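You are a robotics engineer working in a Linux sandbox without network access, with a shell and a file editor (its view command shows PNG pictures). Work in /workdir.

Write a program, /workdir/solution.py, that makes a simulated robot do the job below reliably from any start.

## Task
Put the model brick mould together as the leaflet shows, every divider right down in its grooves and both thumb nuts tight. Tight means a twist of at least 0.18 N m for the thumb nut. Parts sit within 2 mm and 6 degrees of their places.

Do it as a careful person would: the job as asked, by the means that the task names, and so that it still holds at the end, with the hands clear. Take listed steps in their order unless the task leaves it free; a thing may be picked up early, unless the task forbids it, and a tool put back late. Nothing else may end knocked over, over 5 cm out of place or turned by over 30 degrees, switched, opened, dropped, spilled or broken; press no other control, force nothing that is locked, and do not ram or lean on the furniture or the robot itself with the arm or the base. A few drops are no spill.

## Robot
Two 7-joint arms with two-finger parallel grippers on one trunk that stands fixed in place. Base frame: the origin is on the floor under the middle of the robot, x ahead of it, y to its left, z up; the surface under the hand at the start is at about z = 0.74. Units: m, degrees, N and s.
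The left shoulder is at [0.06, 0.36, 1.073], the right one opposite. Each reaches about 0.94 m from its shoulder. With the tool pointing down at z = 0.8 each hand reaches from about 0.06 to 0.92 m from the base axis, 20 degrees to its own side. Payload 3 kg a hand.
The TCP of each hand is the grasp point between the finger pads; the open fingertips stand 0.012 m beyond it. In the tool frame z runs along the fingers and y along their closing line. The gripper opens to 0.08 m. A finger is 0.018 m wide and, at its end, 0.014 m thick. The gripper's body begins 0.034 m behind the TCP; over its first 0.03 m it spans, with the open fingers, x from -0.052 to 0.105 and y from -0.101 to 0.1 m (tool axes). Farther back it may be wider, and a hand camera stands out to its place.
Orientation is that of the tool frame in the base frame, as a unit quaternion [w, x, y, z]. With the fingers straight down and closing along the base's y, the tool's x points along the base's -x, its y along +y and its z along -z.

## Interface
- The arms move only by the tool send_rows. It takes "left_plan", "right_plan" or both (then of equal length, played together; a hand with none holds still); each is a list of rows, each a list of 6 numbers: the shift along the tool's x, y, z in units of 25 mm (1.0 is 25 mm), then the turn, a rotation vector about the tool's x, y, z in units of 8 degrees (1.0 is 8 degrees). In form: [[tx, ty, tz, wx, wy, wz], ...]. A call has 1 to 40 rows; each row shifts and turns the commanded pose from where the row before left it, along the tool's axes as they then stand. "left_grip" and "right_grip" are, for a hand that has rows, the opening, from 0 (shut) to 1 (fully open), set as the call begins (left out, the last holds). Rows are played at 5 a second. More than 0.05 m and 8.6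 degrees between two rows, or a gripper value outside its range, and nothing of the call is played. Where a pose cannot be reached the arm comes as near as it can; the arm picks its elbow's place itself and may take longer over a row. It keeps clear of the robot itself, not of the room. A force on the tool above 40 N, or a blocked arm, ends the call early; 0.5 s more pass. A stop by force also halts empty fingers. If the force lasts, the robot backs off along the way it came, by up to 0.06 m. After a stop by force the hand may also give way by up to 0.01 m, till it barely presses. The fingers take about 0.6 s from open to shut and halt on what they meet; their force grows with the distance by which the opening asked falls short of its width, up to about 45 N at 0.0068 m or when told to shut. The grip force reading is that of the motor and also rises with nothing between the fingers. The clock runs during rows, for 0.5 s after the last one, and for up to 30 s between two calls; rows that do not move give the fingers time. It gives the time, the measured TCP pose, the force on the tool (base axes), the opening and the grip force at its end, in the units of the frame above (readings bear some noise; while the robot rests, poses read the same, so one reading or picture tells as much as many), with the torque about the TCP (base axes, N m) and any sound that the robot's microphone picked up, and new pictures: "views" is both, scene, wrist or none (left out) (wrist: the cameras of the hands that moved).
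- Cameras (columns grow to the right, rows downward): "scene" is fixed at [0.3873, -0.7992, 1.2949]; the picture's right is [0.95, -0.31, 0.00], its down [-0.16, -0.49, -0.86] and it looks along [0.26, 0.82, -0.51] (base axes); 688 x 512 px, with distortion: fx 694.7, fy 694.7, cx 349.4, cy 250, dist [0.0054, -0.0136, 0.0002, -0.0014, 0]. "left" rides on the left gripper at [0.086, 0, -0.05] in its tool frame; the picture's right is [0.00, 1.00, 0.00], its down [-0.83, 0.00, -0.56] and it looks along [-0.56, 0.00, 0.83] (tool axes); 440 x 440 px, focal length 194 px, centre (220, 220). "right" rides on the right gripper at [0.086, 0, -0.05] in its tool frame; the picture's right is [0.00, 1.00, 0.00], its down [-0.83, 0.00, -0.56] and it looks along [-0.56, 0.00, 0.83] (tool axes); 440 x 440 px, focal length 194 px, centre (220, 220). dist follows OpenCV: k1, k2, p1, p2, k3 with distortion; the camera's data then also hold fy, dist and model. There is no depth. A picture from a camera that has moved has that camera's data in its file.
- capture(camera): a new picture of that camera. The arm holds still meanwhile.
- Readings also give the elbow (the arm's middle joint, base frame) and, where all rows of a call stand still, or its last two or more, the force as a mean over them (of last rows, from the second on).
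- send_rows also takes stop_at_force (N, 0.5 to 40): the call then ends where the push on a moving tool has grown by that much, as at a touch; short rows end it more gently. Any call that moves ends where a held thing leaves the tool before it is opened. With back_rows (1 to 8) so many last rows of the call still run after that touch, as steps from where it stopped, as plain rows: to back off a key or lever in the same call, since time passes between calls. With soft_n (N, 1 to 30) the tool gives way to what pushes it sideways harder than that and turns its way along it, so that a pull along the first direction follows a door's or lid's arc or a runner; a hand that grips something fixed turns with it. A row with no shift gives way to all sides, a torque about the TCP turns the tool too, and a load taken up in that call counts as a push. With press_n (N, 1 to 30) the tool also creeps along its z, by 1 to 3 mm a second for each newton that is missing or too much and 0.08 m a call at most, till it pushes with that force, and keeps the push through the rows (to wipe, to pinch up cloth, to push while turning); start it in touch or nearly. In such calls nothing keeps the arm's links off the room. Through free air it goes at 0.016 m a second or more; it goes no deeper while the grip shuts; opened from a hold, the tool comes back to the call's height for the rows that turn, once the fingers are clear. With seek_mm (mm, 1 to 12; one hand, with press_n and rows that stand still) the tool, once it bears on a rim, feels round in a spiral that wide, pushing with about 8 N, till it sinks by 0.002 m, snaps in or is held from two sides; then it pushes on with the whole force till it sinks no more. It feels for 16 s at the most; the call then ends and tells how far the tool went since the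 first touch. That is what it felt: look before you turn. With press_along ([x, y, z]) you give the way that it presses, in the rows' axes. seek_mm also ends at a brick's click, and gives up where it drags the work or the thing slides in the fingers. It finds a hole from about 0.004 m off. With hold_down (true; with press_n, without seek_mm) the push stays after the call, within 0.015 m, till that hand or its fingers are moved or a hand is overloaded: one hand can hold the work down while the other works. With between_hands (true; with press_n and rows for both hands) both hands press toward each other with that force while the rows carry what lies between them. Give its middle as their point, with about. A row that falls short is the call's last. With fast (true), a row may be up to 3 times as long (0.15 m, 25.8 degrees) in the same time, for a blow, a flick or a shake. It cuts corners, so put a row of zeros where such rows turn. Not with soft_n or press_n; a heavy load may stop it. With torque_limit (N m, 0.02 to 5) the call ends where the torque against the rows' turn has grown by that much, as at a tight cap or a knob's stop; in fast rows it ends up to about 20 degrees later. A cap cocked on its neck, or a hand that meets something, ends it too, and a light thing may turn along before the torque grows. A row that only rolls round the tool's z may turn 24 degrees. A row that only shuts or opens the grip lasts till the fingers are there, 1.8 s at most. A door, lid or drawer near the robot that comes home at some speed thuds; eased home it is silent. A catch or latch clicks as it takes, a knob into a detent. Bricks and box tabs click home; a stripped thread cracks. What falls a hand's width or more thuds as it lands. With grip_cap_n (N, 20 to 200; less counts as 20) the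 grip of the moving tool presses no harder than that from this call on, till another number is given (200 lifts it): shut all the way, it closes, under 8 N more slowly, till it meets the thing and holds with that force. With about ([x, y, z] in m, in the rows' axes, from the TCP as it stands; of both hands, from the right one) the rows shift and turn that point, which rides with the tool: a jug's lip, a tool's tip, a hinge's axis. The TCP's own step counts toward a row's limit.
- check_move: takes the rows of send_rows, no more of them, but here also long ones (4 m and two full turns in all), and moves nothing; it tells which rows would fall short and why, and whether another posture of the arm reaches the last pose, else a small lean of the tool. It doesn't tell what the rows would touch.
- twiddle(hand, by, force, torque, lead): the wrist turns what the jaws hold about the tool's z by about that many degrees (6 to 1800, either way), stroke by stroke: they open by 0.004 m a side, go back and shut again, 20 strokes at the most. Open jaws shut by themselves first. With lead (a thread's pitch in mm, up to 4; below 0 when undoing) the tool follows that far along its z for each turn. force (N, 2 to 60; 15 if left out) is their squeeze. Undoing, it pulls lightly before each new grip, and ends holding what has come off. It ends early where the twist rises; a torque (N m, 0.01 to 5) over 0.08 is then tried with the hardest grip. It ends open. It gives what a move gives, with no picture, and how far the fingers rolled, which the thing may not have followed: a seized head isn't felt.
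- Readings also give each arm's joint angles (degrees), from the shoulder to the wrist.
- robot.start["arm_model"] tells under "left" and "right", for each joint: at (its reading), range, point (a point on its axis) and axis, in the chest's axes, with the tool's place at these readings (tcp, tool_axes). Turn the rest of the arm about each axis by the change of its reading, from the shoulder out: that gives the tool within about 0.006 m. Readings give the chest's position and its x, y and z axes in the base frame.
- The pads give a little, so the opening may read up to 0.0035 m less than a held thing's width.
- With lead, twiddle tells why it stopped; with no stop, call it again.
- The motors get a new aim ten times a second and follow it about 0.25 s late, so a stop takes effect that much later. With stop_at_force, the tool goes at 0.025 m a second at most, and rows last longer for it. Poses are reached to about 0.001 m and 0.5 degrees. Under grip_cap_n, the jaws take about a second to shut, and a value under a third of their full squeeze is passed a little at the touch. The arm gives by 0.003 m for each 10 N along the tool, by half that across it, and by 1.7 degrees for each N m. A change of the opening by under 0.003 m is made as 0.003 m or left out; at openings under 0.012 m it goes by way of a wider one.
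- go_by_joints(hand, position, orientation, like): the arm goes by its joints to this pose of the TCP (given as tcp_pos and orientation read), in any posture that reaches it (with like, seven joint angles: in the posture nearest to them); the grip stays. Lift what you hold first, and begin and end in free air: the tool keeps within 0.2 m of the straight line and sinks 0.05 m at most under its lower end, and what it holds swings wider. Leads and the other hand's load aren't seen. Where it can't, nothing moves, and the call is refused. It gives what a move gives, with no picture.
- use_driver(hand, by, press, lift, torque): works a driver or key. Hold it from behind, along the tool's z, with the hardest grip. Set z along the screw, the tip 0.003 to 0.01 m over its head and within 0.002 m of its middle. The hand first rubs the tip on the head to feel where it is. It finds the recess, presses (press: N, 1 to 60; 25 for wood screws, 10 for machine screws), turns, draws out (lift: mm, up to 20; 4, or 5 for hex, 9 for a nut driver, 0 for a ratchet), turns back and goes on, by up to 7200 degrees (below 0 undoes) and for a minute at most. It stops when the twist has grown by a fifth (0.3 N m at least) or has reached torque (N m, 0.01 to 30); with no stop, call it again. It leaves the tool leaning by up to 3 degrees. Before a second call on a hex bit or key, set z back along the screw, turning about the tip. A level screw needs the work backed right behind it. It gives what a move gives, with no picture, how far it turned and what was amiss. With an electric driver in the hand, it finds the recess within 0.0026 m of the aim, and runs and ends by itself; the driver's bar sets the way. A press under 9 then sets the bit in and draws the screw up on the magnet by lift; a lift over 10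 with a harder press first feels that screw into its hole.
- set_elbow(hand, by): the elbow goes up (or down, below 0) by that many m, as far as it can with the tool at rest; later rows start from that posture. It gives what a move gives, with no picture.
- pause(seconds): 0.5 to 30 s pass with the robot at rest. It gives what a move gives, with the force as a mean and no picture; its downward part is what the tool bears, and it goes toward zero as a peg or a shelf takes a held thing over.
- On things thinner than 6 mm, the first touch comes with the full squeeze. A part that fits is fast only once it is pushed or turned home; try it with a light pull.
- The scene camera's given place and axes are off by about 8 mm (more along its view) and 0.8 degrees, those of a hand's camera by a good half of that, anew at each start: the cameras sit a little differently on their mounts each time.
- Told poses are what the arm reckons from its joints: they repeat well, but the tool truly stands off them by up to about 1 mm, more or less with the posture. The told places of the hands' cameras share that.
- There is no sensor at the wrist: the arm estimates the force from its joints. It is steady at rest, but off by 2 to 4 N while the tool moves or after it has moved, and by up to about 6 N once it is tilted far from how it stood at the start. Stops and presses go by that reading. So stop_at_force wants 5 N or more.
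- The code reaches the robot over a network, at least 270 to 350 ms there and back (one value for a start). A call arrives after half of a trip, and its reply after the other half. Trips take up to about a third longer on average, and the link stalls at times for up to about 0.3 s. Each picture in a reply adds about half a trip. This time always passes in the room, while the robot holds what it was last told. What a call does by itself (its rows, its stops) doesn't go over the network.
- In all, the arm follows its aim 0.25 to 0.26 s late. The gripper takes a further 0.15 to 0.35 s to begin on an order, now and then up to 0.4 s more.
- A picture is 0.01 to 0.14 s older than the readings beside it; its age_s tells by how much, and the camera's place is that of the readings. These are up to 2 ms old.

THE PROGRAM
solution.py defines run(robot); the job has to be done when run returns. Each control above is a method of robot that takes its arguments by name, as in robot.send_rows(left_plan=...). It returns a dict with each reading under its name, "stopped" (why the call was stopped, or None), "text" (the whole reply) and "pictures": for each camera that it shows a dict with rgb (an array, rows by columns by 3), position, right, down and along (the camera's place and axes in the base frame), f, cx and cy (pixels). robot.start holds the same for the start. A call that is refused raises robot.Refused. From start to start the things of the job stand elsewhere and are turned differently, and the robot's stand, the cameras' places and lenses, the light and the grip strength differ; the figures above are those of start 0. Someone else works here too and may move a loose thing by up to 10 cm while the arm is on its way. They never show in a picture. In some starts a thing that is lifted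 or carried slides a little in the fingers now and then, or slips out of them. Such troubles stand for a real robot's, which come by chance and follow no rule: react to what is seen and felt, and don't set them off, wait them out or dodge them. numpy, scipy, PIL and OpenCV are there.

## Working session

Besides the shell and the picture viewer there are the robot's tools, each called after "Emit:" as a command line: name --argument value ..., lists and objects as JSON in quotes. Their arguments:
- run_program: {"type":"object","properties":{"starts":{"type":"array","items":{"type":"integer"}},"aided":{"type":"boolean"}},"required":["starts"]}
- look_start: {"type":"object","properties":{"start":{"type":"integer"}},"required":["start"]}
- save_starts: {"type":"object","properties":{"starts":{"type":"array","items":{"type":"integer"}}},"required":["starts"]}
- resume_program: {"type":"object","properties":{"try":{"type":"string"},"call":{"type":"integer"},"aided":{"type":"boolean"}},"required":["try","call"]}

Start 0 reads:
time: 0.0
left_tcp_pos: [0.5602, 0.2933, 1.0331]
left_orientation: [0.0, -0.001, 1.0, 0.0]
left_ft_force: [0.0, 0.0, 0.0]
left_torque: [0.0, 0.0, 0.0]
left_finger_gap: 0.08
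left_grip_force: 0.1
left_joint angles: [5.6, -4.8, 2.0, 130.2, 0.2, 54.6, 7.5]
left_elbow: [0.1151, 0.352, 1.395]
right_tcp_pos: [0.5789, -0.3029, 1.0017]
right_orientation: [0.0, 0.0, 1.0, 0.0]
right_ft_force: [0.0, 0.0, 0.0]
right_torque: [0.0, 0.0, 0.0]
right_finger_gap: 0.08
right_grip_force: 0.1
right_joint angles: [4.9, 0.4, 1.4, 128.9, 0.0, 50.7, 6.3]
right_elbow: [0.1439, -0.3509, 1.3881]
chest position: [-0.0, -0.0001, 1.0728]
chest axes: [[1.0, 0.0004, 0.0], [-0.0004, 1.0, 0.0], [0.0, 0.0, 1.0]]
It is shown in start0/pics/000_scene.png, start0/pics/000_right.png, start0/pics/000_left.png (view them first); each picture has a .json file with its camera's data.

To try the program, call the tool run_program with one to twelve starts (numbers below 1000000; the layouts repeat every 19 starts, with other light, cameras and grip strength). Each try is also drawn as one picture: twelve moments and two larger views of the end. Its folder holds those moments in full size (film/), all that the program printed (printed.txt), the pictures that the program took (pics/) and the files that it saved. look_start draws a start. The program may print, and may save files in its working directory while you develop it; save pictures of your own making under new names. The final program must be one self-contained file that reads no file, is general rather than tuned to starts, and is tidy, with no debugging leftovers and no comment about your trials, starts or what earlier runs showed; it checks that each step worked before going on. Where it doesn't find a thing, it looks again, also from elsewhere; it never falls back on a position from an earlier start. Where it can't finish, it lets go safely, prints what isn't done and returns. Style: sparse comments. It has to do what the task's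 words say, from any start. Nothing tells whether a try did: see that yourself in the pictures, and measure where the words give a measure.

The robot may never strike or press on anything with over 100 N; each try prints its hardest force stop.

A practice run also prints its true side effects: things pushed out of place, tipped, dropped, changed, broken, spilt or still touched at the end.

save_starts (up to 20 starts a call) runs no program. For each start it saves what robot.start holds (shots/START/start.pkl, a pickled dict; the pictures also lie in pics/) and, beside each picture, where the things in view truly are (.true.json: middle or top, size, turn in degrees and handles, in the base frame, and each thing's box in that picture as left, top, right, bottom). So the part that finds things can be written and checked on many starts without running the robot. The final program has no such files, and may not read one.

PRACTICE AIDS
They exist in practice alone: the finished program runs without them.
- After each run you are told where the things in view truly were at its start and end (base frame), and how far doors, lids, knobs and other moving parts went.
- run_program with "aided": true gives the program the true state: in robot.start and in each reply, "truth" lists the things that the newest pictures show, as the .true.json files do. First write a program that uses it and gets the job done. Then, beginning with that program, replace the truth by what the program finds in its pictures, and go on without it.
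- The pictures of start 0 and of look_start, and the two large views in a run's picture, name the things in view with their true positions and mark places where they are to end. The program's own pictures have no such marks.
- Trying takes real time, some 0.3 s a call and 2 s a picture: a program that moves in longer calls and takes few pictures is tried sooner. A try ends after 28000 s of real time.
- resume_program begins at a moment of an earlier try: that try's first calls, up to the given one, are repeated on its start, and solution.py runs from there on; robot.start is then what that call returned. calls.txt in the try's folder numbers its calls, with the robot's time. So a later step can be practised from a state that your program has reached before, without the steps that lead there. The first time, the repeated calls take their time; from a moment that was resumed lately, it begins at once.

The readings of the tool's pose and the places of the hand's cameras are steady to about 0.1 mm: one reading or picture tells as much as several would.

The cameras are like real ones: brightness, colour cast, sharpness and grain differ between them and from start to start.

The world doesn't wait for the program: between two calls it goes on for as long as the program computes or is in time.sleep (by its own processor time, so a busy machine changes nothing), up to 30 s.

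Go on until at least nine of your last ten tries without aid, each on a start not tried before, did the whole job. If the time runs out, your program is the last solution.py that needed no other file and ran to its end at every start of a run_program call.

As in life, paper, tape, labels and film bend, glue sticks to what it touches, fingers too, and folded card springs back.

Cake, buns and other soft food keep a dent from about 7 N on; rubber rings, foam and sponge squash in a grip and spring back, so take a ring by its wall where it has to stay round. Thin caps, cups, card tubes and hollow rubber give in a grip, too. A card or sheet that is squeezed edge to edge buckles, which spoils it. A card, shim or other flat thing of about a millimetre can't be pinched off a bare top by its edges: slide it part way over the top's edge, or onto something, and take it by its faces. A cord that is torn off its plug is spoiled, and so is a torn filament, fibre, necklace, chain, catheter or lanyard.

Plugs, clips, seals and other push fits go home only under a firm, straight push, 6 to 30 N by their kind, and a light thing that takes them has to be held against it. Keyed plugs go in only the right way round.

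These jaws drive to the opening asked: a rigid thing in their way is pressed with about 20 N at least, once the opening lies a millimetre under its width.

```bash
cd /workdir; ls -laR . | head -50; cat start0/pics/*.json; nproc; python3 -V; free -g
```

```text
.:
total 16
drwxr-xr-x  4 agent agent 4096 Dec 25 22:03 .
drwxr-xr-x 22 root  root  4096 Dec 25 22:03 ..
drwxr-xr-x  2 agent agent 4096 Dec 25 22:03 pics
drwxr-xr-x  3 agent agent 4096 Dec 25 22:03 start0

./pics:
total 8
drwxr-xr-x 2 agent agent 4096 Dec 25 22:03 .
drwxr-xr-x 4 agent agent 4096 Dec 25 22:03 ..

./start0:
total 12
drwxr-xr-x 3 agent agent 4096 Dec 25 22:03 .
drwxr-xr-x 4 agent agent 4096 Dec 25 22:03 ..
drwxr-xr-x 2 agent agent 4096 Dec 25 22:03 pics

./start0/pics:
total 992
drwxr-xr-x 2 agent agent   4096 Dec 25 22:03 .
drwxr-xr-x 3 agent agent   4096 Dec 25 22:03 ..
-rw-r--r-- 1 agent agent    193 Jan  1  1970 000_left.json
-rw-r--r-- 1 agent agent 257476 Jan  1  1970 000_left.png
-rw-r--r-- 1 agent agent    193 Jan  1  1970 000_right.json
-rw-r--r-- 1 agent agent 278285 Jan  1  1970 000_right.png
-rw-r--r-- 1 agent agent    277 Jan  1  1970 000_scene.json
-rw-r--r-- 1 agent agent 454909 Jan  1  1970 000_scene.png
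{"position": [0.473, 0.2934, 1.0833], "right": [-0.001, 1.0, 0.0001], "down": [0.8275, 0.0007, 0.5615], "along": [0.5614, 0.0007, -0.8275], "f": 193.5, "cx": 220.0, "cy": 220.0, "age_s": 0.053}{"position": [0.4929, -0.3037, 1.0527], "right": [-0.0008, 1.0, 0.0], "down": [0.8274, 0.0007, 0.5616], "along": [0.5616, 0.0005, -0.8274], "f": 193.5, "cx": 220.0, "cy": 220.0, "age_s": 0.024}{"position": [0.3873, -0.7992, 1.2949], "right": [0.9517, -0.307, 0.0], "down": [-0.1572, -0.4875, -0.8588], "along": [0.2636, 0.8174, -0.5123], "f": 694.7, "cx": 349.4, "cy": 250.0, "fy": 694.7, "dist": [0.0054, -0.0136, 0.0002, -0.0014, 0], "model": "radial", "age_s": 0.028}2
Python 3.13.15
               total        used        free      shared  buff/cache   available
Mem:               3           0           3           0           0           3
Swap:              0           0           0
```

View /workdir/start0/pics/000_scene.png

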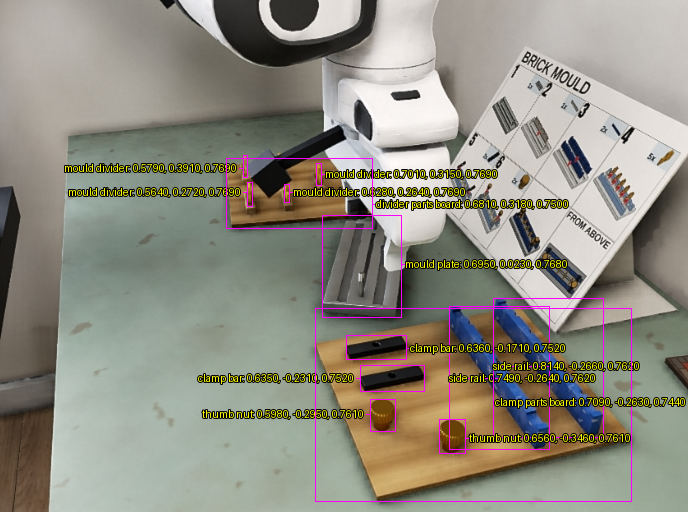

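View /workdir/start0/pics/000_right.png

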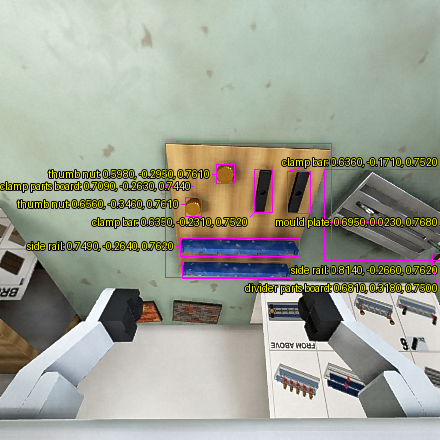

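View /workdir/start0/pics/000_left.png

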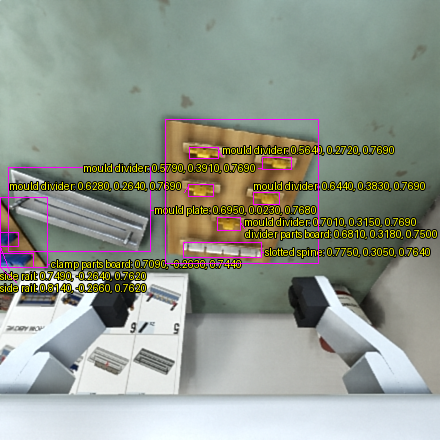

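Emit:
save_starts --starts '[0,1,2,3,4,5,6,7,8,9,10,11,12,13,14,15,16,17,18]'

```text
shots/0: start.pkl, pics/000_scene.true.json, pics/000_right.true.json, pics/000_left.true.json
shots/1: start.pkl, pics/000_scene.true.json, pics/000_right.true.json, pics/000_left.true.json
shots/2: start.pkl, pics/000_scene.true.json, pics/000_right.true.json, pics/000_left.true.json
shots/3: start.pkl, pics/000_scene.true.json, pics/000_right.true.json, pics/000_left.true.json
shots/4: start.pkl, pics/000_scene.true.json, pics/000_right.true.json, pics/000_left.true.json
shots/5: start.pkl, pics/000_scene.true.json, pics/000_right.true.json, pics/000_left.true.json
shots/6: start.pkl, pics/000_scene.true.json, pics/000_right.true.json, pics/000_left.true.json
shots/7: start.pkl, pics/000_scene.true.json, pics/000_right.true.json, pics/000_left.true.json
shots/8: start.pkl, pics/000_scene.true.json, pics/000_right.true.json, pics/000_left.true.json
shots/9: start.pkl, pics/000_scene.true.json, pics/000_right.true.json, pics/000_left.true.json
shots/10: start.pkl, pics/000_scene.true.json, pics/000_right.true.json, pics/000_left.true.json
shots/11: start.pkl, pics/000_scene.true.json, pics/000_right.true.json, pics/000_left.true.json
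shots/12: start.pkl, pics/000_scene.true.json, pics/000_right.true.json, pics/000_left.true.json
shots/13: start.pkl, pics/000_scene.true.json, pics/000_right.true.json, pics/000_left.true.json
shots/14: start.pkl, pics/000_scene.true.json, pics/000_right.true.json, pics/000_left.true.json
shots/15: start.pkl, pics/000_scene.true.json, pics/000_right.true.json, pics/000_left.true.json
shots/16: start.pkl, pics/000_scene.true.json, pics/000_right.true.json, pics/000_left.true.json
shots/17: start.pkl, pics/000_scene.true.json, pics/000_right.true.json, pics/000_left.true.json
shots/18: start.pkl, pics/000_scene.true.json, pics/000_right.true.json, pics/000_left.true.json
```

Emit:
look_start --start 1

```text
time: 0.0
left_tcp_pos: [0.6395, 0.1995, 1.0185]
left_orientation: [0.0, 0.0, 1.0, 0.0]
left_ft_force: [0.0, 0.0, 0.0]
left_torque: [0.0, 0.0, 0.0]
left_finger_gap: 0.0799
left_grip_force: 0.1
left_joint angles: [10.4, 12.0, 5.4, 111.0, -1.4, 57.0, 16.4]
left_elbow: [0.202, 0.326, 1.365]
right_tcp_pos: [0.5953, -0.3599, 1.042]
right_orientation: [0.0, -0.001, 1.0, 0.0]
right_ft_force: [0.0, 0.0, 0.0]
right_torque: [0.0, 0.0, 0.0]
right_finger_gap: 0.0799
right_grip_force: 0.0
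right_joint angles: [0.7, -0.4, -0.7, 123.5, 0.0, 56.9, 0.0]
right_elbow: [0.1399, -0.3602, 1.3898]
chest position: [-0.0001, -0.0, 1.0731]
chest axes: [[1.0, 0.0004, 0.0], [-0.0004, 1.0, 0.0], [0.0, 0.0, 1.0]]
pictures: runs/002_start1/pics/000_scene.png, runs/002_start1/pics/000_right.png, runs/002_start1/pics/000_left.png
```

```bash
cd /workdir; ls shots/0 shots/0/pics; cat shots/0/pics/000_scene.true.json; echo; cat shots/0/pics/000_left.true.json; echo; python3 -c "
import pickle
d=pickle.load(open('shots/0/start.pkl','rb'))
for k,v in d.items():
    if k!='pictures': print(k,v)
print({k:{a:(b if a!='rgb' else b.shape) for a,b in v.items()} for k,v in d['pictures'].items()})
"; pip list 2>/dev/null
```

```text
shots/0:
pics
start.pkl

shots/0/pics:
000_left.json
000_left.png
000_left.true.json
000_right.json
000_right.png
000_right.true.json
000_scene.json
000_scene.png
000_scene.true.json
{"time_s": 0.0, "things": [{"name": "mould plate", "centre": [0.695, 0.023, 0.768], "size": [0.24, 0.1, 0.055], "yaw": -115.0, "tilt": 0, "foot_top_z": [0.74, 0.795], "box": [322, 215, 401, 317]}, {"name": "slotted spine", "centre": [0.775, 0.305, 0.764], "size": [0.169, 0.004, 0.029], "yaw": -98.0, "tilt": 0, "foot_top_z": [0.75, 0.779]}, {"name": "mould divider", "centre": [0.579, 0.391, 0.769], "size": [0.045, 0.004, 0.039], "yaw": -98.0, "tilt": 0, "foot_top_z": [0.75, 0.789], "box": [243, 155, 247, 177]}, {"name": "mould divider", "centre": [0.564, 0.272, 0.769], "size": [0.045, 0.004, 0.039], "yaw": -98.0, "tilt": 0, "foot_top_z": [0.75, 0.789], "box": [247, 182, 252, 206]}, {"name": "mould divider", "centre": [0.644, 0.383, 0.769], "size": [0.045, 0.004, 0.039], "yaw": -98.0, "tilt": 0, "foot_top_z": [0.75, 0.789]}, {"name": "mould divider", "centre": [0.628, 0.264, 0.769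], "size": [0.045, 0.004, 0.039], "yaw": -98.0, "tilt": 0, "foot_top_z": [0.75, 0.789], "box": [284, 184, 289, 202]}, {"name": "mould divider", "centre": [0.701, 0.315, 0.769], "size": [0.045, 0.004, 0.039], "yaw": -98.0, "tilt": 0, "foot_top_z": [0.75, 0.789], "box": [316, 163, 321, 185]}, {"name": "side rail", "centre": [0.749, -0.264, 0.762], "size": [0.226, 0.012, 0.029], "yaw": -92.0, "tilt": 0, "foot_top_z": [0.748, 0.777], "box": [449, 306, 549, 449]}, {"name": "clamp bar", "centre": [0.636, -0.171, 0.752], "size": [0.018, 0.074, 0.009], "yaw": -92.0, "tilt": 0, "foot_top_z": [0.748, 0.757], "box": [346, 335, 406, 359]}, {"name": "side rail", "centre": [0.814, -0.266, 0.762], "size": [0.226, 0.012, 0.029], "yaw": -92.0, "tilt": 0, "foot_top_z": [0.748, 0.777], "box": [493, 298, 603, 437]}, {"name": "clamp bar", "centre": [0.635, -0.231, 0.752], "size": [0.018, 0.074, 0.009], "yaw": -92.0, "tilt": 0, "foot_top_z": [0.748, 0.757], "box": [360, 365, 424, 391]}, {"name": "thumb nut", "centre": [0.598, -0.295, 0.761], "size": [0.026, 0.026, 0.027], "yaw": -92.0, "tilt": 0, "foot_top_z": [0.748, 0.775], "box": [370, 399, 395, 431]}, {"name": "thumb nut", "centre": [0.656, -0.346, 0.761], "size": [0.026, 0.026, 0.027], "yaw": -92.0, "tilt": 0, "foot_top_z": [0.748, 0.775], "box": [439, 419, 465, 453]}, {"name": "clamp parts board", "centre": [0.709, -0.263, 0.744], "size": [0.25, 0.29, 0.008], "yaw": -92.0, "tilt": 0, "foot_top_z": [0.74, 0.748], "box": [315, 308, 631, 501]}, {"name": "divider parts board", "centre": [0.681, 0.318, 0.75], "size": [0.25, 0.29, 0.02], "yaw": -98.0, "tilt": 0, "foot_top_z": [0.74, 0.76], "box": [226, 158, 372, 228]}]}
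{"time_s": 0.0, "things": [{"name": "mould plate", "centre": [0.695, 0.023, 0.768], "size": [0.24, 0.1, 0.055], "yaw": -115.0, "tilt": 0, "foot_top_z": [0.74, 0.795], "box": [8, 167, 150, 251]}, {"name": "slotted spine", "centre": [0.775, 0.305, 0.764], "size": [0.169, 0.004, 0.029], "yaw": -98.0, "tilt": 0, "foot_top_z": [0.75, 0.779], "box": [183, 242, 261, 257]}, {"name": "mould divider", "centre": [0.579, 0.391, 0.769], "size": [0.045, 0.004, 0.039], "yaw": -98.0, "tilt": 0, "foot_top_z": [0.75, 0.789], "box": [262, 157, 291, 169]}, {"name": "mould divider", "centre": [0.564, 0.272, 0.769], "size": [0.045, 0.004, 0.039], "yaw": -98.0, "tilt": 0, "foot_top_z": [0.75, 0.789], "box": [189, 147, 218, 158]}, {"name": "mould divider", "centre": [0.644, 0.383, 0.769], "size": [0.045, 0.004, 0.039], "yaw": -98.0, "tilt": 0, "foot_top_z": [0.75, 0.789], "box": [253, 192, 279, 204]}, {"name": "mould divider", "centre": [0.628, 0.264, 0.769], "size": [0.045, 0.004, 0.039], "yaw": -98.0, "tilt": 0, "foot_top_z": [0.75, 0.789], "box": [188, 184, 213, 196]}, {"name": "mould divider", "centre": [0.701, 0.315, 0.769], "size": [0.045, 0.004, 0.039], "yaw": -98.0, "tilt": 0, "foot_top_z": [0.75, 0.789], "box": [217, 217, 240, 230]}, {"name": "side rail", "centre": [0.749, -0.264, 0.762], "size": [0.226, 0.012, 0.029], "yaw": -92.0, "tilt": 0, "foot_top_z": [0.748, 0.777], "box": [0, 232, 18, 246]}, {"name": "clamp bar", "centre": [0.636, -0.171, 0.752], "size": [0.018, 0.074, 0.009], "yaw": -92.0, "tilt": 0, "foot_top_z": [0.748, 0.757]}, {"name": "side rail", "centre": [0.814, -0.266, 0.762], "size": [0.226, 0.012, 0.029], "yaw": -92.0, "tilt": 0, "foot_top_z": [0.748, 0.777], "box": [0, 253, 33, 267]}, {"name": "clamp bar", "centre": [0.635, -0.231, 0.752], "size": [0.018, 0.074, 0.009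], "yaw": -92.0, "tilt": 0, "foot_top_z": [0.748, 0.757]}, {"name": "thumb nut", "centre": [0.598, -0.295, 0.761], "size": [0.026, 0.026, 0.027], "yaw": -92.0, "tilt": 0, "foot_top_z": [0.748, 0.775]}, {"name": "thumb nut", "centre": [0.656, -0.346, 0.761], "size": [0.026, 0.026, 0.027], "yaw": -92.0, "tilt": 0, "foot_top_z": [0.748, 0.775]}, {"name": "clamp parts board", "centre": [0.709, -0.263, 0.744], "size": [0.25, 0.29, 0.008], "yaw": -92.0, "tilt": 0, "foot_top_z": [0.74, 0.748], "box": [0, 197, 47, 267]}, {"name": "divider parts board", "centre": [0.681, 0.318, 0.75], "size": [0.25, 0.29, 0.02], "yaw": -98.0, "tilt": 0, "foot_top_z": [0.74, 0.76], "box": [165, 119, 318, 263]}]}
stopped None
text time: 0.0
left_tcp_pos: [0.5602, 0.2933, 1.0331]
left_orientation: [0.0, -0.001, 1.0, 0.0]
left_ft_force: [0.0, 0.0, 0.0]
left_torque: [0.0, 0.0, 0.0]
left_finger_gap: 0.08
left_grip_force: 0.1
left_joint angles: [5.6, -4.8, 2.0, 130.2, 0.2, 54.6, 7.5]
left_elbow: [0.1151, 0.352, 1.395]
right_tcp_pos: [0.5789, -0.3029, 1.0017]
right_orientation: [0.0, 0.0, 1.0, 0.0]
right_ft_force: [0.0, 0.0, 0.0]
right_torque: [0.0, 0.0, 0.0]
right_finger_gap: 0.08
right_grip_force: 0.1
right_joint angles: [4.9, 0.4, 1.4, 128.9, 0.0, 50.7, 6.3]
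right_elbow: [0.1439, -0.3509, 1.3881]
chest position: [-0.0, -0.0001, 1.0728]
chest axes: [[1.0, 0.0004, 0.0], [-0.0004, 1.0, 0.0], [0.0, 0.0, 1.0]]
time 0.0
left_tcp_pos [0.5602, 0.2933, 1.0331]
left_orientation [0.0, -0.001, 1.0, 0.0]
left_ft_force [0.0, 0.0, 0.0]
left_torque [0.0, 0.0, 0.0]
left_finger_gap 0.08
left_grip_force 0.1
left_joint angles [5.6, -4.8, 2.0, 130.2, 0.2, 54.6, 7.5]
left_elbow [0.1151, 0.352, 1.395]
right_tcp_pos [0.5789, -0.3029, 1.0017]
right_orientation [0.0, 0.0, 1.0, 0.0]
right_ft_force [0.0, 0.0, 0.0]
right_torque [0.0, 0.0, 0.0]
right_finger_gap 0.08
right_grip_force 0.1
right_joint angles [4.9, 0.4, 1.4, 128.9, 0.0, 50.7, 6.3]
right_elbow [0.1439, -0.3509, 1.3881]
chest position [-0.0, -0.0001, 1.0728]
chest axes [[1.0, 0.0004, 0.0], [-0.0004, 1.0, 0.0], [0.0, 0.0, 1.0]]
arm_model {'left': {'at': [5.55, -4.83, 2.03, 130.17, 0.2, 54.65, 7.49], 'range': [[-164.0, 164.0], [-99.0, 99.0], [-164.0, 164.0], [6.0, 174.0], [-164.0, 164.0], [-33.0, 179.0], [-209.0, 119.0]], 'point': [[0.06, 0.36, 0.0], [0.06, 0.36, 0.0], [0.0335, 0.3626, 0.3149], [0.115, 0.3517, 0.3218], [0.4729, 0.3046, 0.167], [0.4729, 0.3046, 0.167], [0.5601, 0.2932, 0.0601]], 'axis': [[0.0, 0.0, -1.0], [0.0968, 0.9953, 0.0], [0.0839, -0.0082, -0.9964], [0.1318, 0.9913, 0.003], [-0.8089, 0.1058, 0.5784], [0.1298, 0.9915, 0.0002], [-0.0003, -0.0001, 1.0]], 'slides': [False, False, False, False, False, False, False], 'tcp': [0.5602, 0.2932, -0.0399], 'tool_axes': [[-1.0, -0.0006, -0.0003], [-0.0006, 1.0, 0.0001], [0.0003, 0.0001, -1.0]]}, 'right': {'at': [4.86, 0.4, 1.39, 128.93, -0.03, 50.67, 6.25], 'range': [[-164.0, 164.0], [-99.0, 99.0], [-164.0, 164.0], [6.0, 174.0], [-164.0, 164.0], [-33.0, 179.0], [-209.0, 119.0]], 'point': [[0.06, -0.36, 0.0], [0.06, -0.36, 0.0], [0.0622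, -0.3598, 0.316], [0.1442, -0.3508, 0.3154], [0.4914, -0.3127, 0.1358], [0.4914, -0.3127, 0.1358], [0.5789, -0.3031, 0.0288]], 'axis': [[0.0, 0.0, 1.0], [-0.0848, 0.9964, 0.0], [0.007, 0.0006, 1.0], [-0.109, 0.994, 0.0002], [0.7689, 0.0844, -0.6338], [-0.1093, 0.994, -0.0002], [0.0, -0.0002, -1.0]], 'slides': [False, False, False, False, False, False, False], 'tcp': [0.5789, -0.3031, -0.0712], 'tool_axes': [[-1.0, -0.0003, 0.0], [-0.0003, 1.0, -0.0002], [0.0, -0.0002, -1.0]]}}
{'scene': {'position': array([ 0.3873, -0.7992,  1.2949]), 'right': array([ 0.9517, -0.307 ,  0.    ]), 'down': array([-0.1572, -0.4875, -0.8588]), 'along': array([ 0.2636,  0.8174, -0.5123]), 'f': 694.7, 'cx': 349.4, 'cy': 250.0, 'fy': 694.7, 'dist': array([ 0.0054, -0.0136,  0.0002, -0.0014,  0.    ]), 'model': 'radial', 'age_s': 0.028, 'rgb': (512, 688, 3)}, 'right': {'position': array([ 0.4929, -0.3037,  1.0527]), 'right': array([-8.e-04,  1.e+00,  0.e+00]), 'down': array([8.274e-01, 7.000e-04, 5.616e-01]), 'along': array([ 5.616e-01,  5.000e-04, -8.274e-01]), 'f': 193.5, 'cx': 220.0, 'cy': 220.0, 'age_s': 0.024, 'rgb': (440, 440, 3)}, 'left': {'position': array([0.473 , 0.2934, 1.0833]), 'right': array([-1.e-03,  1.e+00,  1.e-04]), 'down': array([8.275e-01, 7.000e-04, 5.615e-01]), 'along': array([ 5.614e-01,  7.000e-04, -8.275e-01]), 'f': 193.5, 'cx': 220.0, 'cy': 220.0, 'age_s': 0.053, 'rgb': (440, 440, 3)}}
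```

View /workdir/runs/002_start1/pics/000_scene.png

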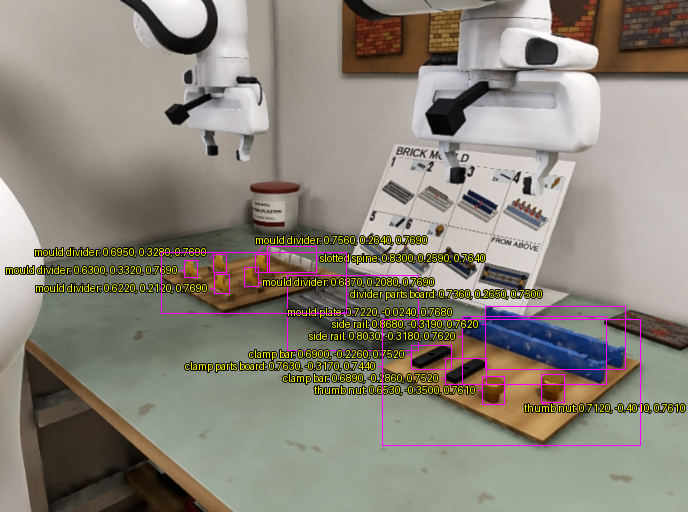

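```bash
cd /workdir; cat > tab.py <<'E'
import json,pickle,numpy as np
for s in range(19):
    d=pickle.load(open(f'shots/{s}/start.pkl','rb'))
    T={}
    for c in ['scene','left','right']:
        for t in json.load(open(f'shots/{s}/pics/000_{c}.true.json'))['things']:
            T[(t['name'],tuple(t['centre']))]=t
    print('==',s,'L',d['left_tcp_pos'],'R',d['right_tcp_pos'],'cam',d['pictures']['scene']['position'],d['pictures']['scene']['f'],d['pictures']['left']['f'],d['pictures']['right']['f'], d['chest position'])
    for k in sorted(T):
        t=T[k]; print('   ',t['name'],t['centre'],t['size'],t['yaw'],t['tilt'],t['foot_top_z'],{a:b for a,b in t.items() if a not in('name','centre','size','yaw','tilt','foot_top_z','box')} or '')
E
python3 tab.py | head -130
```

```text
== 0 L [0.5602, 0.2933, 1.0331] R [0.5789, -0.3029, 1.0017] cam [ 0.3873 -0.7992  1.2949] 694.7 193.5 193.5 [-0.0, -0.0001, 1.0728]
    clamp bar [0.635, -0.231, 0.752] [0.018, 0.074, 0.009] -92.0 0 [0.748, 0.757] 
    clamp bar [0.636, -0.171, 0.752] [0.018, 0.074, 0.009] -92.0 0 [0.748, 0.757] 
    clamp parts board [0.709, -0.263, 0.744] [0.25, 0.29, 0.008] -92.0 0 [0.74, 0.748] 
    divider parts board [0.681, 0.318, 0.75] [0.25, 0.29, 0.02] -98.0 0 [0.74, 0.76] 
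    mould divider [0.564, 0.272, 0.769] [0.045, 0.004, 0.039] -98.0 0 [0.75, 0.789] 
    mould divider [0.579, 0.391, 0.769] [0.045, 0.004, 0.039] -98.0 0 [0.75, 0.789] 
    mould divider [0.628, 0.264, 0.769] [0.045, 0.004, 0.039] -98.0 0 [0.75, 0.789] 
    mould divider [0.644, 0.383, 0.769] [0.045, 0.004, 0.039] -98.0 0 [0.75, 0.789] 
    mould divider [0.701, 0.315, 0.769] [0.045, 0.004, 0.039] -98.0 0 [0.75, 0.789] 
    mould plate [0.695, 0.023, 0.768] [0.24, 0.1, 0.055] -115.0 0 [0.74, 0.795] 
    side rail [0.749, -0.264, 0.762] [0.226, 0.012, 0.029] -92.0 0 [0.748, 0.777] 
    side rail [0.814, -0.266, 0.762] [0.226, 0.012, 0.029] -92.0 0 [0.748, 0.777] 
    slotted spine [0.775, 0.305, 0.764] [0.169, 0.004, 0.029] -98.0 0 [0.75, 0.779] 
    thumb nut [0.598, -0.295, 0.761] [0.026, 0.026, 0.027] -92.0 0 [0.748, 0.775] 
    thumb nut [0.656, -0.346, 0.761] [0.026, 0.026, 0.027] -92.0 0 [0.748, 0.775] 
== 1 L [0.6395, 0.1995, 1.0185] R [0.5953, -0.3599, 1.042] cam [ 0.0399 -0.692   1.1417] 591.6 193.5 193.5 [-0.0001, -0.0, 1.0731]
    clamp bar [0.689, -0.286, 0.752] [0.018, 0.074, 0.009] -91.0 0 [0.748, 0.757] 
    clamp bar [0.69, -0.226, 0.752] [0.018, 0.074, 0.009] -91.0 0 [0.748, 0.757] 
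    clamp parts board [0.763, -0.317, 0.744] [0.25, 0.29, 0.008] -91.0 0 [0.74, 0.748] 
    divider parts board [0.736, 0.265, 0.75] [0.25, 0.29, 0.02] -94.0 0 [0.74, 0.76] 
    mould divider [0.622, 0.212, 0.769] [0.045, 0.004, 0.039] -94.0 0 [0.75, 0.789] 
    mould divider [0.63, 0.332, 0.769] [0.045, 0.004, 0.039] -94.0 0 [0.75, 0.789] 
    mould divider [0.687, 0.208, 0.769] [0.045, 0.004, 0.039] -94.0 0 [0.75, 0.789] 
    mould divider [0.695, 0.328, 0.769] [0.045, 0.004, 0.039] -94.0 0 [0.75, 0.789] 
    mould divider [0.756, 0.264, 0.769] [0.045, 0.004, 0.039] -94.0 0 [0.75, 0.789] 
    mould plate [0.722, -0.024, 0.768] [0.24, 0.1, 0.055] -97.0 0 [0.74, 0.795] 
    side rail [0.803, -0.318, 0.762] [0.226, 0.012, 0.029] -91.0 0 [0.748, 0.777] 
    side rail [0.868, -0.319, 0.762] [0.226, 0.012, 0.029] -91.0 0 [0.748, 0.777] 
    slotted spine [0.83, 0.259, 0.764] [0.169, 0.004, 0.029] -94.0 0 [0.75, 0.779] 
    thumb nut [0.653, -0.35, 0.761] [0.026, 0.026, 0.027] -91.0 0 [0.748, 0.775] 
    thumb nut [0.712, -0.401, 0.761] [0.026, 0.026, 0.027] -91.0 0 [0.748, 0.775] 
== 2 L [0.4869, 0.2706, 1.022] R [0.5864, -0.2241, 1.022] cam [ 0.0077 -1.0669  1.1343] 694.7 193.5 193.5 [-0.0001, 0.0, 1.0729]
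    clamp bar [0.632, -0.189, 0.752] [0.018, 0.074, 0.009] -89.0 0 [0.748, 0.757] 
    clamp bar [0.633, -0.249, 0.752] [0.018, 0.074, 0.009] -89.0 0 [0.748, 0.757] 
    clamp parts board [0.708, -0.278, 0.744] [0.25, 0.29, 0.008] -89.0 0 [0.74, 0.748] 
    divider parts board [0.68, 0.293, 0.75] [0.25, 0.29, 0.02] -89.0 0 [0.74, 0.76] 
    mould divider [0.569, 0.351, 0.769] [0.045, 0.004, 0.039] -89.0 0 [0.75, 0.789] 
    mould divider [0.571, 0.231, 0.769] [0.045, 0.004, 0.039] -89.0 0 [0.75, 0.789] 
    mould divider [0.634, 0.352, 0.769] [0.045, 0.004, 0.039] -89.0 0 [0.75, 0.789] 
    mould divider [0.636, 0.232, 0.769] [0.045, 0.004, 0.039] -89.0 0 [0.75, 0.789] 
    mould divider [0.7, 0.293, 0.769] [0.045, 0.004, 0.039] -89.0 0 [0.75, 0.789] 
    mould plate [0.661, 0.005, 0.768] [0.24, 0.1, 0.055] -78.0 0 [0.74, 0.795] 
    side rail [0.748, -0.277, 0.762] [0.226, 0.012, 0.029] -89.0 0 [0.748, 0.777] 
    side rail [0.818, -0.119, 0.761] [0.226, 0.012, 0.029] -93.0 3 [0.74, 0.781] 
    slotted spine [0.775, 0.294, 0.764] [0.169, 0.004, 0.029] -89.0 0 [0.75, 0.779] 
    thumb nut [0.599, -0.315, 0.761] [0.026, 0.026, 0.027] -89.0 0 [0.748, 0.775] 
    thumb nut [0.66, -0.364, 0.761] [0.026, 0.026, 0.027] -89.0 0 [0.748, 0.775] 
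== 3 L [0.621, 0.2844, 1.0476] R [0.4998, -0.1763, 1.046] cam [-0.0403 -0.932   1.414 ] 694.7 193.5 193.5 [-0.0001, 0.0, 1.0729]
    clamp bar [0.641, -0.205, 0.752] [0.018, 0.074, 0.009] -91.0 0 [0.748, 0.757] 
    clamp bar [0.642, -0.145, 0.752] [0.018, 0.074, 0.009] -91.0 0 [0.748, 0.757] 
    clamp parts board [0.715, -0.236, 0.744] [0.25, 0.29, 0.008] -91.0 0 [0.74, 0.748] 
    divider parts board [0.695, 0.358, 0.75] [0.25, 0.29, 0.02] -89.0 0 [0.74, 0.76] 
    mould divider [0.584, 0.416, 0.769] [0.045, 0.004, 0.039] -89.0 0 [0.75, 0.789] 
    mould divider [0.586, 0.296, 0.769] [0.045, 0.004, 0.039] -89.0 0 [0.75, 0.789] 
    mould divider [0.649, 0.417, 0.769] [0.045, 0.004, 0.039] -89.0 0 [0.75, 0.789] 
    mould divider [0.651, 0.297, 0.769] [0.045, 0.004, 0.039] -89.0 0 [0.75, 0.789] 
    mould divider [0.715, 0.358, 0.769] [0.045, 0.004, 0.039] -89.0 0 [0.75, 0.789] 
    mould plate [0.66, 0.075, 0.768] [0.24, 0.1, 0.055] -110.0 0 [0.74, 0.795] 
    side rail [0.755, -0.237, 0.762] [0.226, 0.012, 0.029] -91.0 0 [0.748, 0.777] 
    side rail [0.82, -0.238, 0.762] [0.226, 0.012, 0.029] -91.0 0 [0.748, 0.777] 
    slotted spine [0.79, 0.36, 0.764] [0.169, 0.004, 0.029] -89.0 0 [0.75, 0.779] 
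    thumb nut [0.605, -0.269, 0.761] [0.026, 0.026, 0.027] -91.0 0 [0.748, 0.775] 
    thumb nut [0.664, -0.32, 0.761] [0.026, 0.026, 0.027] -91.0 0 [0.748, 0.775] 
== 4 L [0.578, 0.3465, 1.0053] R [0.5293, -0.1933, 1.0614] cam [ 0.1658 -0.674   1.2305] 621.7 193.5 193.5 [-0.0, -0.0001, 1.0729]
    clamp bar [0.628, -0.125, 0.752] [0.018, 0.074, 0.009] -86.0 0 [0.748, 0.757] 
    clamp bar [0.632, -0.185, 0.752] [0.018, 0.074, 0.009] -86.0 0 [0.748, 0.757] 
    clamp parts board [0.709, -0.21, 0.744] [0.25, 0.29, 0.008] -86.0 0 [0.74, 0.748] 
    divider parts board [0.685, 0.335, 0.75] [0.25, 0.29, 0.02] -92.0 0 [0.74, 0.76] 
    mould divider [0.573, 0.279, 0.769] [0.045, 0.004, 0.039] -92.0 0 [0.75, 0.789] 
    mould divider [0.578, 0.399, 0.769] [0.045, 0.004, 0.039] -92.0 0 [0.75, 0.789] 
    mould divider [0.638, 0.277, 0.769] [0.045, 0.004, 0.039] -92.0 0 [0.75, 0.789] 
    mould divider [0.643, 0.396, 0.769] [0.045, 0.004, 0.039] -92.0 0 [0.75, 0.789] 
    mould divider [0.705, 0.334, 0.769] [0.045, 0.004, 0.039] -92.0 0 [0.75, 0.789] 
    mould plate [0.679, 0.065, 0.768] [0.24, 0.1, 0.055] -90.0 0 [0.74, 0.795] 
    side rail [0.749, -0.208, 0.762] [0.226, 0.012, 0.029] -86.0 0 [0.748, 0.777] 
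    side rail [0.813, -0.204, 0.762] [0.226, 0.012, 0.029] -86.0 0 [0.748, 0.777] 
    slotted spine [0.78, 0.331, 0.764] [0.169, 0.004, 0.029] -92.0 0 [0.75, 0.779] 
    thumb nut [0.601, -0.252, 0.761] [0.026, 0.026, 0.027] -86.0 0 [0.748, 0.775] 
    thumb nut [0.664, -0.298, 0.761] [0.026, 0.026, 0.027] -86.0 0 [0.748, 0.775] 
== 5 L [0.5587, 0.2279, 1.0852] R [0.6251, -0.2935, 0.9991] cam [ 0.1368 -1.1857  1.1045] 694.7 193.5 193.5 [-0.0001, -0.0001, 1.073]
    clamp bar [0.635, -0.29, 0.752] [0.018, 0.074, 0.009] -90.0 0 [0.748, 0.757] 
    clamp bar [0.635, -0.23, 0.752] [0.018, 0.074, 0.009] -90.0 0 [0.748, 0.757] 
    clamp parts board [0.71, -0.32, 0.744] [0.25, 0.29, 0.008] -90.0 0 [0.74, 0.748] 
    divider parts board [0.714, 0.262, 0.75] [0.25, 0.29, 0.02] -88.0 0 [0.74, 0.76] 
    mould divider [0.602, 0.319, 0.769] [0.045, 0.004, 0.039] -88.0 0 [0.75, 0.789] 
    mould divider [0.605, 0.199, 0.769] [0.045, 0.004, 0.039] -88.0 0 [0.75, 0.789] 
    mould divider [0.667, 0.32, 0.769] [0.045, 0.004, 0.039] -88.0 0 [0.75, 0.789] 
    mould divider [0.67, 0.2, 0.769] [0.045, 0.004, 0.039] -88.0 0 [0.75, 0.789] 
    mould divider [0.733, 0.262, 0.769] [0.045, 0.004, 0.039] -88.0 0 [0.75, 0.789] 
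    mould plate [0.67, -0.028, 0.768] [0.24, 0.1, 0.055] -100.0 0 [0.74, 0.795] 
    side rail [0.75, -0.32, 0.762] [0.226, 0.012, 0.029] -90.0 0 [0.748, 0.777] 
    side rail [0.815, -0.32, 0.762] [0.226, 0.012, 0.029] -90.0 0 [0.748, 0.777] 
    slotted spine [0.808, 0.264, 0.764] [0.169, 0.004, 0.029] -88.0 0 [0.75, 0.779] 
    thumb nut [0.6, -0.355, 0.761] [0.026, 0.026, 0.027] -90.0 0 [0.748, 0.775] 
    thumb nut [0.66, -0.405, 0.761] [0.026, 0.026, 0.027] -90.0 0 [0.748, 0.775] 
== 6 L [0.5824, 0.323, 1.0334] R [0.674, -0.1744, 1.0789] cam [ 0.1952 -0.6953  1.2254] 631.8 193.5 193.5 [-0.0002, 0.0, 1.073]
    clamp bar [0.635, -0.19, 0.752] [0.018, 0.074, 0.009] -90.0 0 [0.748, 0.757] 
    clamp bar [0.635, -0.13, 0.752] [0.018, 0.074, 0.009] -90.0 0 [0.748, 0.757] 
    clamp parts board [0.71, -0.22, 0.744] [0.25, 0.29, 0.008] -90.0 0 [0.74, 0.748] 
    divider parts board [0.7, 0.346, 0.75] [0.25, 0.29, 0.02] -89.0 0 [0.74, 0.76] 
    mould divider [0.589, 0.405, 0.769] [0.045, 0.004, 0.039] -89.0 0 [0.75, 0.789] 
    mould divider [0.591, 0.285, 0.769] [0.045, 0.004, 0.039] -89.0 0 [0.75, 0.789] 
    mould divider [0.654, 0.406, 0.769] [0.045, 0.004, 0.039] -89.0 0 [0.75, 0.789] 
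    mould divider [0.656, 0.286, 0.769] [0.045, 0.004, 0.039] -89.0 0 [0.75, 0.789] 
    mould divider [0.72, 0.347, 0.769] [0.045, 0.004, 0.039] -89.0 0 [0.75, 0.789] 
    mould plate [0.67, 0.072, 0.768] [0.24, 0.1, 0.055] -70.0 0 [0.74, 0.795] 
    side rail [0.75, -0.22, 0.762] [0.226, 0.012, 0.029] -90.0 0 [0.748, 0.777] 
    side rail [0.815, -0.22, 0.762] [0.226, 0.012, 0.029] -90.0 0 [0.748, 0.777] 
    slotted spine [0.795, 0.347, 0.764] [0.169, 0.004, 0.029] -89.0 0 [0.75, 0.779] 
    thumb nut [0.6, -0.255, 0.761] [0.026, 0.026, 0.027] -90.0 0 [0.748, 0.775] 
    thumb nut [0.66, -0.305, 0.761] [0.026, 0.026, 0.027] -90.0 0 [0.748, 0.775] 
== 7 L [0.6564, 0.1866, 1.0851] R [0.5034, -0.3239, 0.9981] cam [ 0.2099 -0.8615  1.1533] 617.9 193.5 193.5 [-0.0001, 0.0001, 1.073]
    clamp bar [0.641, -0.304, 0.752] [0.018, 0.074, 0.009] -91.0 0 [0.748, 0.757] 
    clamp bar [0.642, -0.244, 0.752] [0.018, 0.074, 0.009] -91.0 0 [0.748, 0.757] 
    clamp parts board [0.715, -0.335, 0.744] [0.25, 0.29, 0.008] -91.0 0 [0.74, 0.748] 
    divider parts board [0.678, 0.263, 0.75] [0.25, 0.29, 0.02] -93.0 0 [0.74, 0.76] 
    mould divider [0.566, 0.208, 0.769] [0.045, 0.004, 0.039] -93.0 0 [0.75, 0.789] 
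    mould divider [0.572, 0.328, 0.769] [0.045, 0.004, 0.039] -93.0 0 [0.75, 0.789] 
    mould divider [0.631, 0.205, 0.769] [0.045, 0.004, 0.039] -93.0 0 [0.75, 0.789] 
    mould divider [0.636, 0.325, 0.769] [0.045, 0.004, 0.039] -93.0 0 [0.75, 0.789] 
    mould divider [0.698, 0.262, 0.769] [0.045, 0.004, 0.039] -93.0 0 [0.75, 0.789] 
    mould plate [0.666, -0.028, 0.768] [0.24, 0.1, 0.055] -77.0 0 [0.74, 0.795] 
    side rail [0.755, -0.336, 0.762] [0.226, 0.012, 0.029] -91.0 0 [0.748, 0.777] 
    side rail [0.82, -0.337, 0.762] [0.226, 0.012, 0.029] -91.0 0 [0.748, 0.777] 
    slotted spine [0.773, 0.258, 0.764] [0.169, 0.004, 0.029] -93.0 0 [0.75, 0.779] 
    thumb nut [0.605, -0.368, 0.761] [0.026, 0.026, 0.027] -91.0 0 [0.748, 0.775] 
    thumb nut [0.664, -0.419, 0.761] [0.026, 0.026, 0.027] -91.0 0 [0.748, 0.775] 
== 8 L [0.6138, 0.2839, 1.0377] R [0.5454, -0.1477, 0.9857] cam [ 0.2409 -0.7729  1.1294] 619.6 193.5 193.5 [-0.0001, 0.0, 1.0731]
    clamp bar [0.685, -0.19, 0.752] [0.018, 0.074, 0.009] -90.0 0 [0.748, 0.757] Traceback (most recent call last):
  File "/workdir/tab.py", line 10, in <module>
    t=T[k]; print('   ',t['name'],t['centre'],t['size'],t['yaw'],t['tilt'],t['foot_top_z'],{a:b for a,b in t.items() if a not in('name','centre','size','yaw','tilt','foot_top_z','box')} or '')
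            ~~~~~^^^^^^^^^^^^^^^^^^^^^^^^^^^^^^^^^^^^^^^^^^^^^^^^^^^^^^^^^^^^^^^^^^^^^^^^^^^^^^^^^^^^^^^^^^^^^^^^^^^^^^^^^^^^^^^^^^^^^^^^^^^^^^^^^^^^^^^^^^^^^^^^^^^^^^^^^^^^^^^^^^^^^^^^^^^^^^^
BrokenPipeError: [Errno 32] Broken pipe
```

```bash
cd /workdir; python3 -c "
from PIL import Image
W=Image.new('RGB',(688*3,512*2))
for i,s in enumerate([2,3,4,5,6,7]):
    W.paste(Image.open(f'shots/{s}/pics/000_scene.png'),(688*(i%3),512*(i//3)))
W.save('m1.png')
"; python3 -c "import cv2,scipy,numpy;print(cv2.__version__,scipy.__version__,numpy.__version__)"; which gcc g++ cc; python3 -c "import matplotlib"; python3 -c "import mujoco"
```

```text
4.12.0 1.16.1 2.3.5which: no gcc in (/usr/local/sbin:/usr/local/bin:/usr/sbin:/usr/bin:/sbin:/bin)
which: no g++ in (/usr/local/sbin:/usr/local/bin:/usr/sbin:/usr/bin:/sbin:/bin)
which: no cc in (/usr/local/sbin:/usr/local/bin:/usr/sbin:/usr/bin:/sbin:/bin)
Traceback (most recent call last):
  File "<string>", line 1, in <module>
    import matplotlib
ModuleNotFoundError: No module named 'matplotlib'
```

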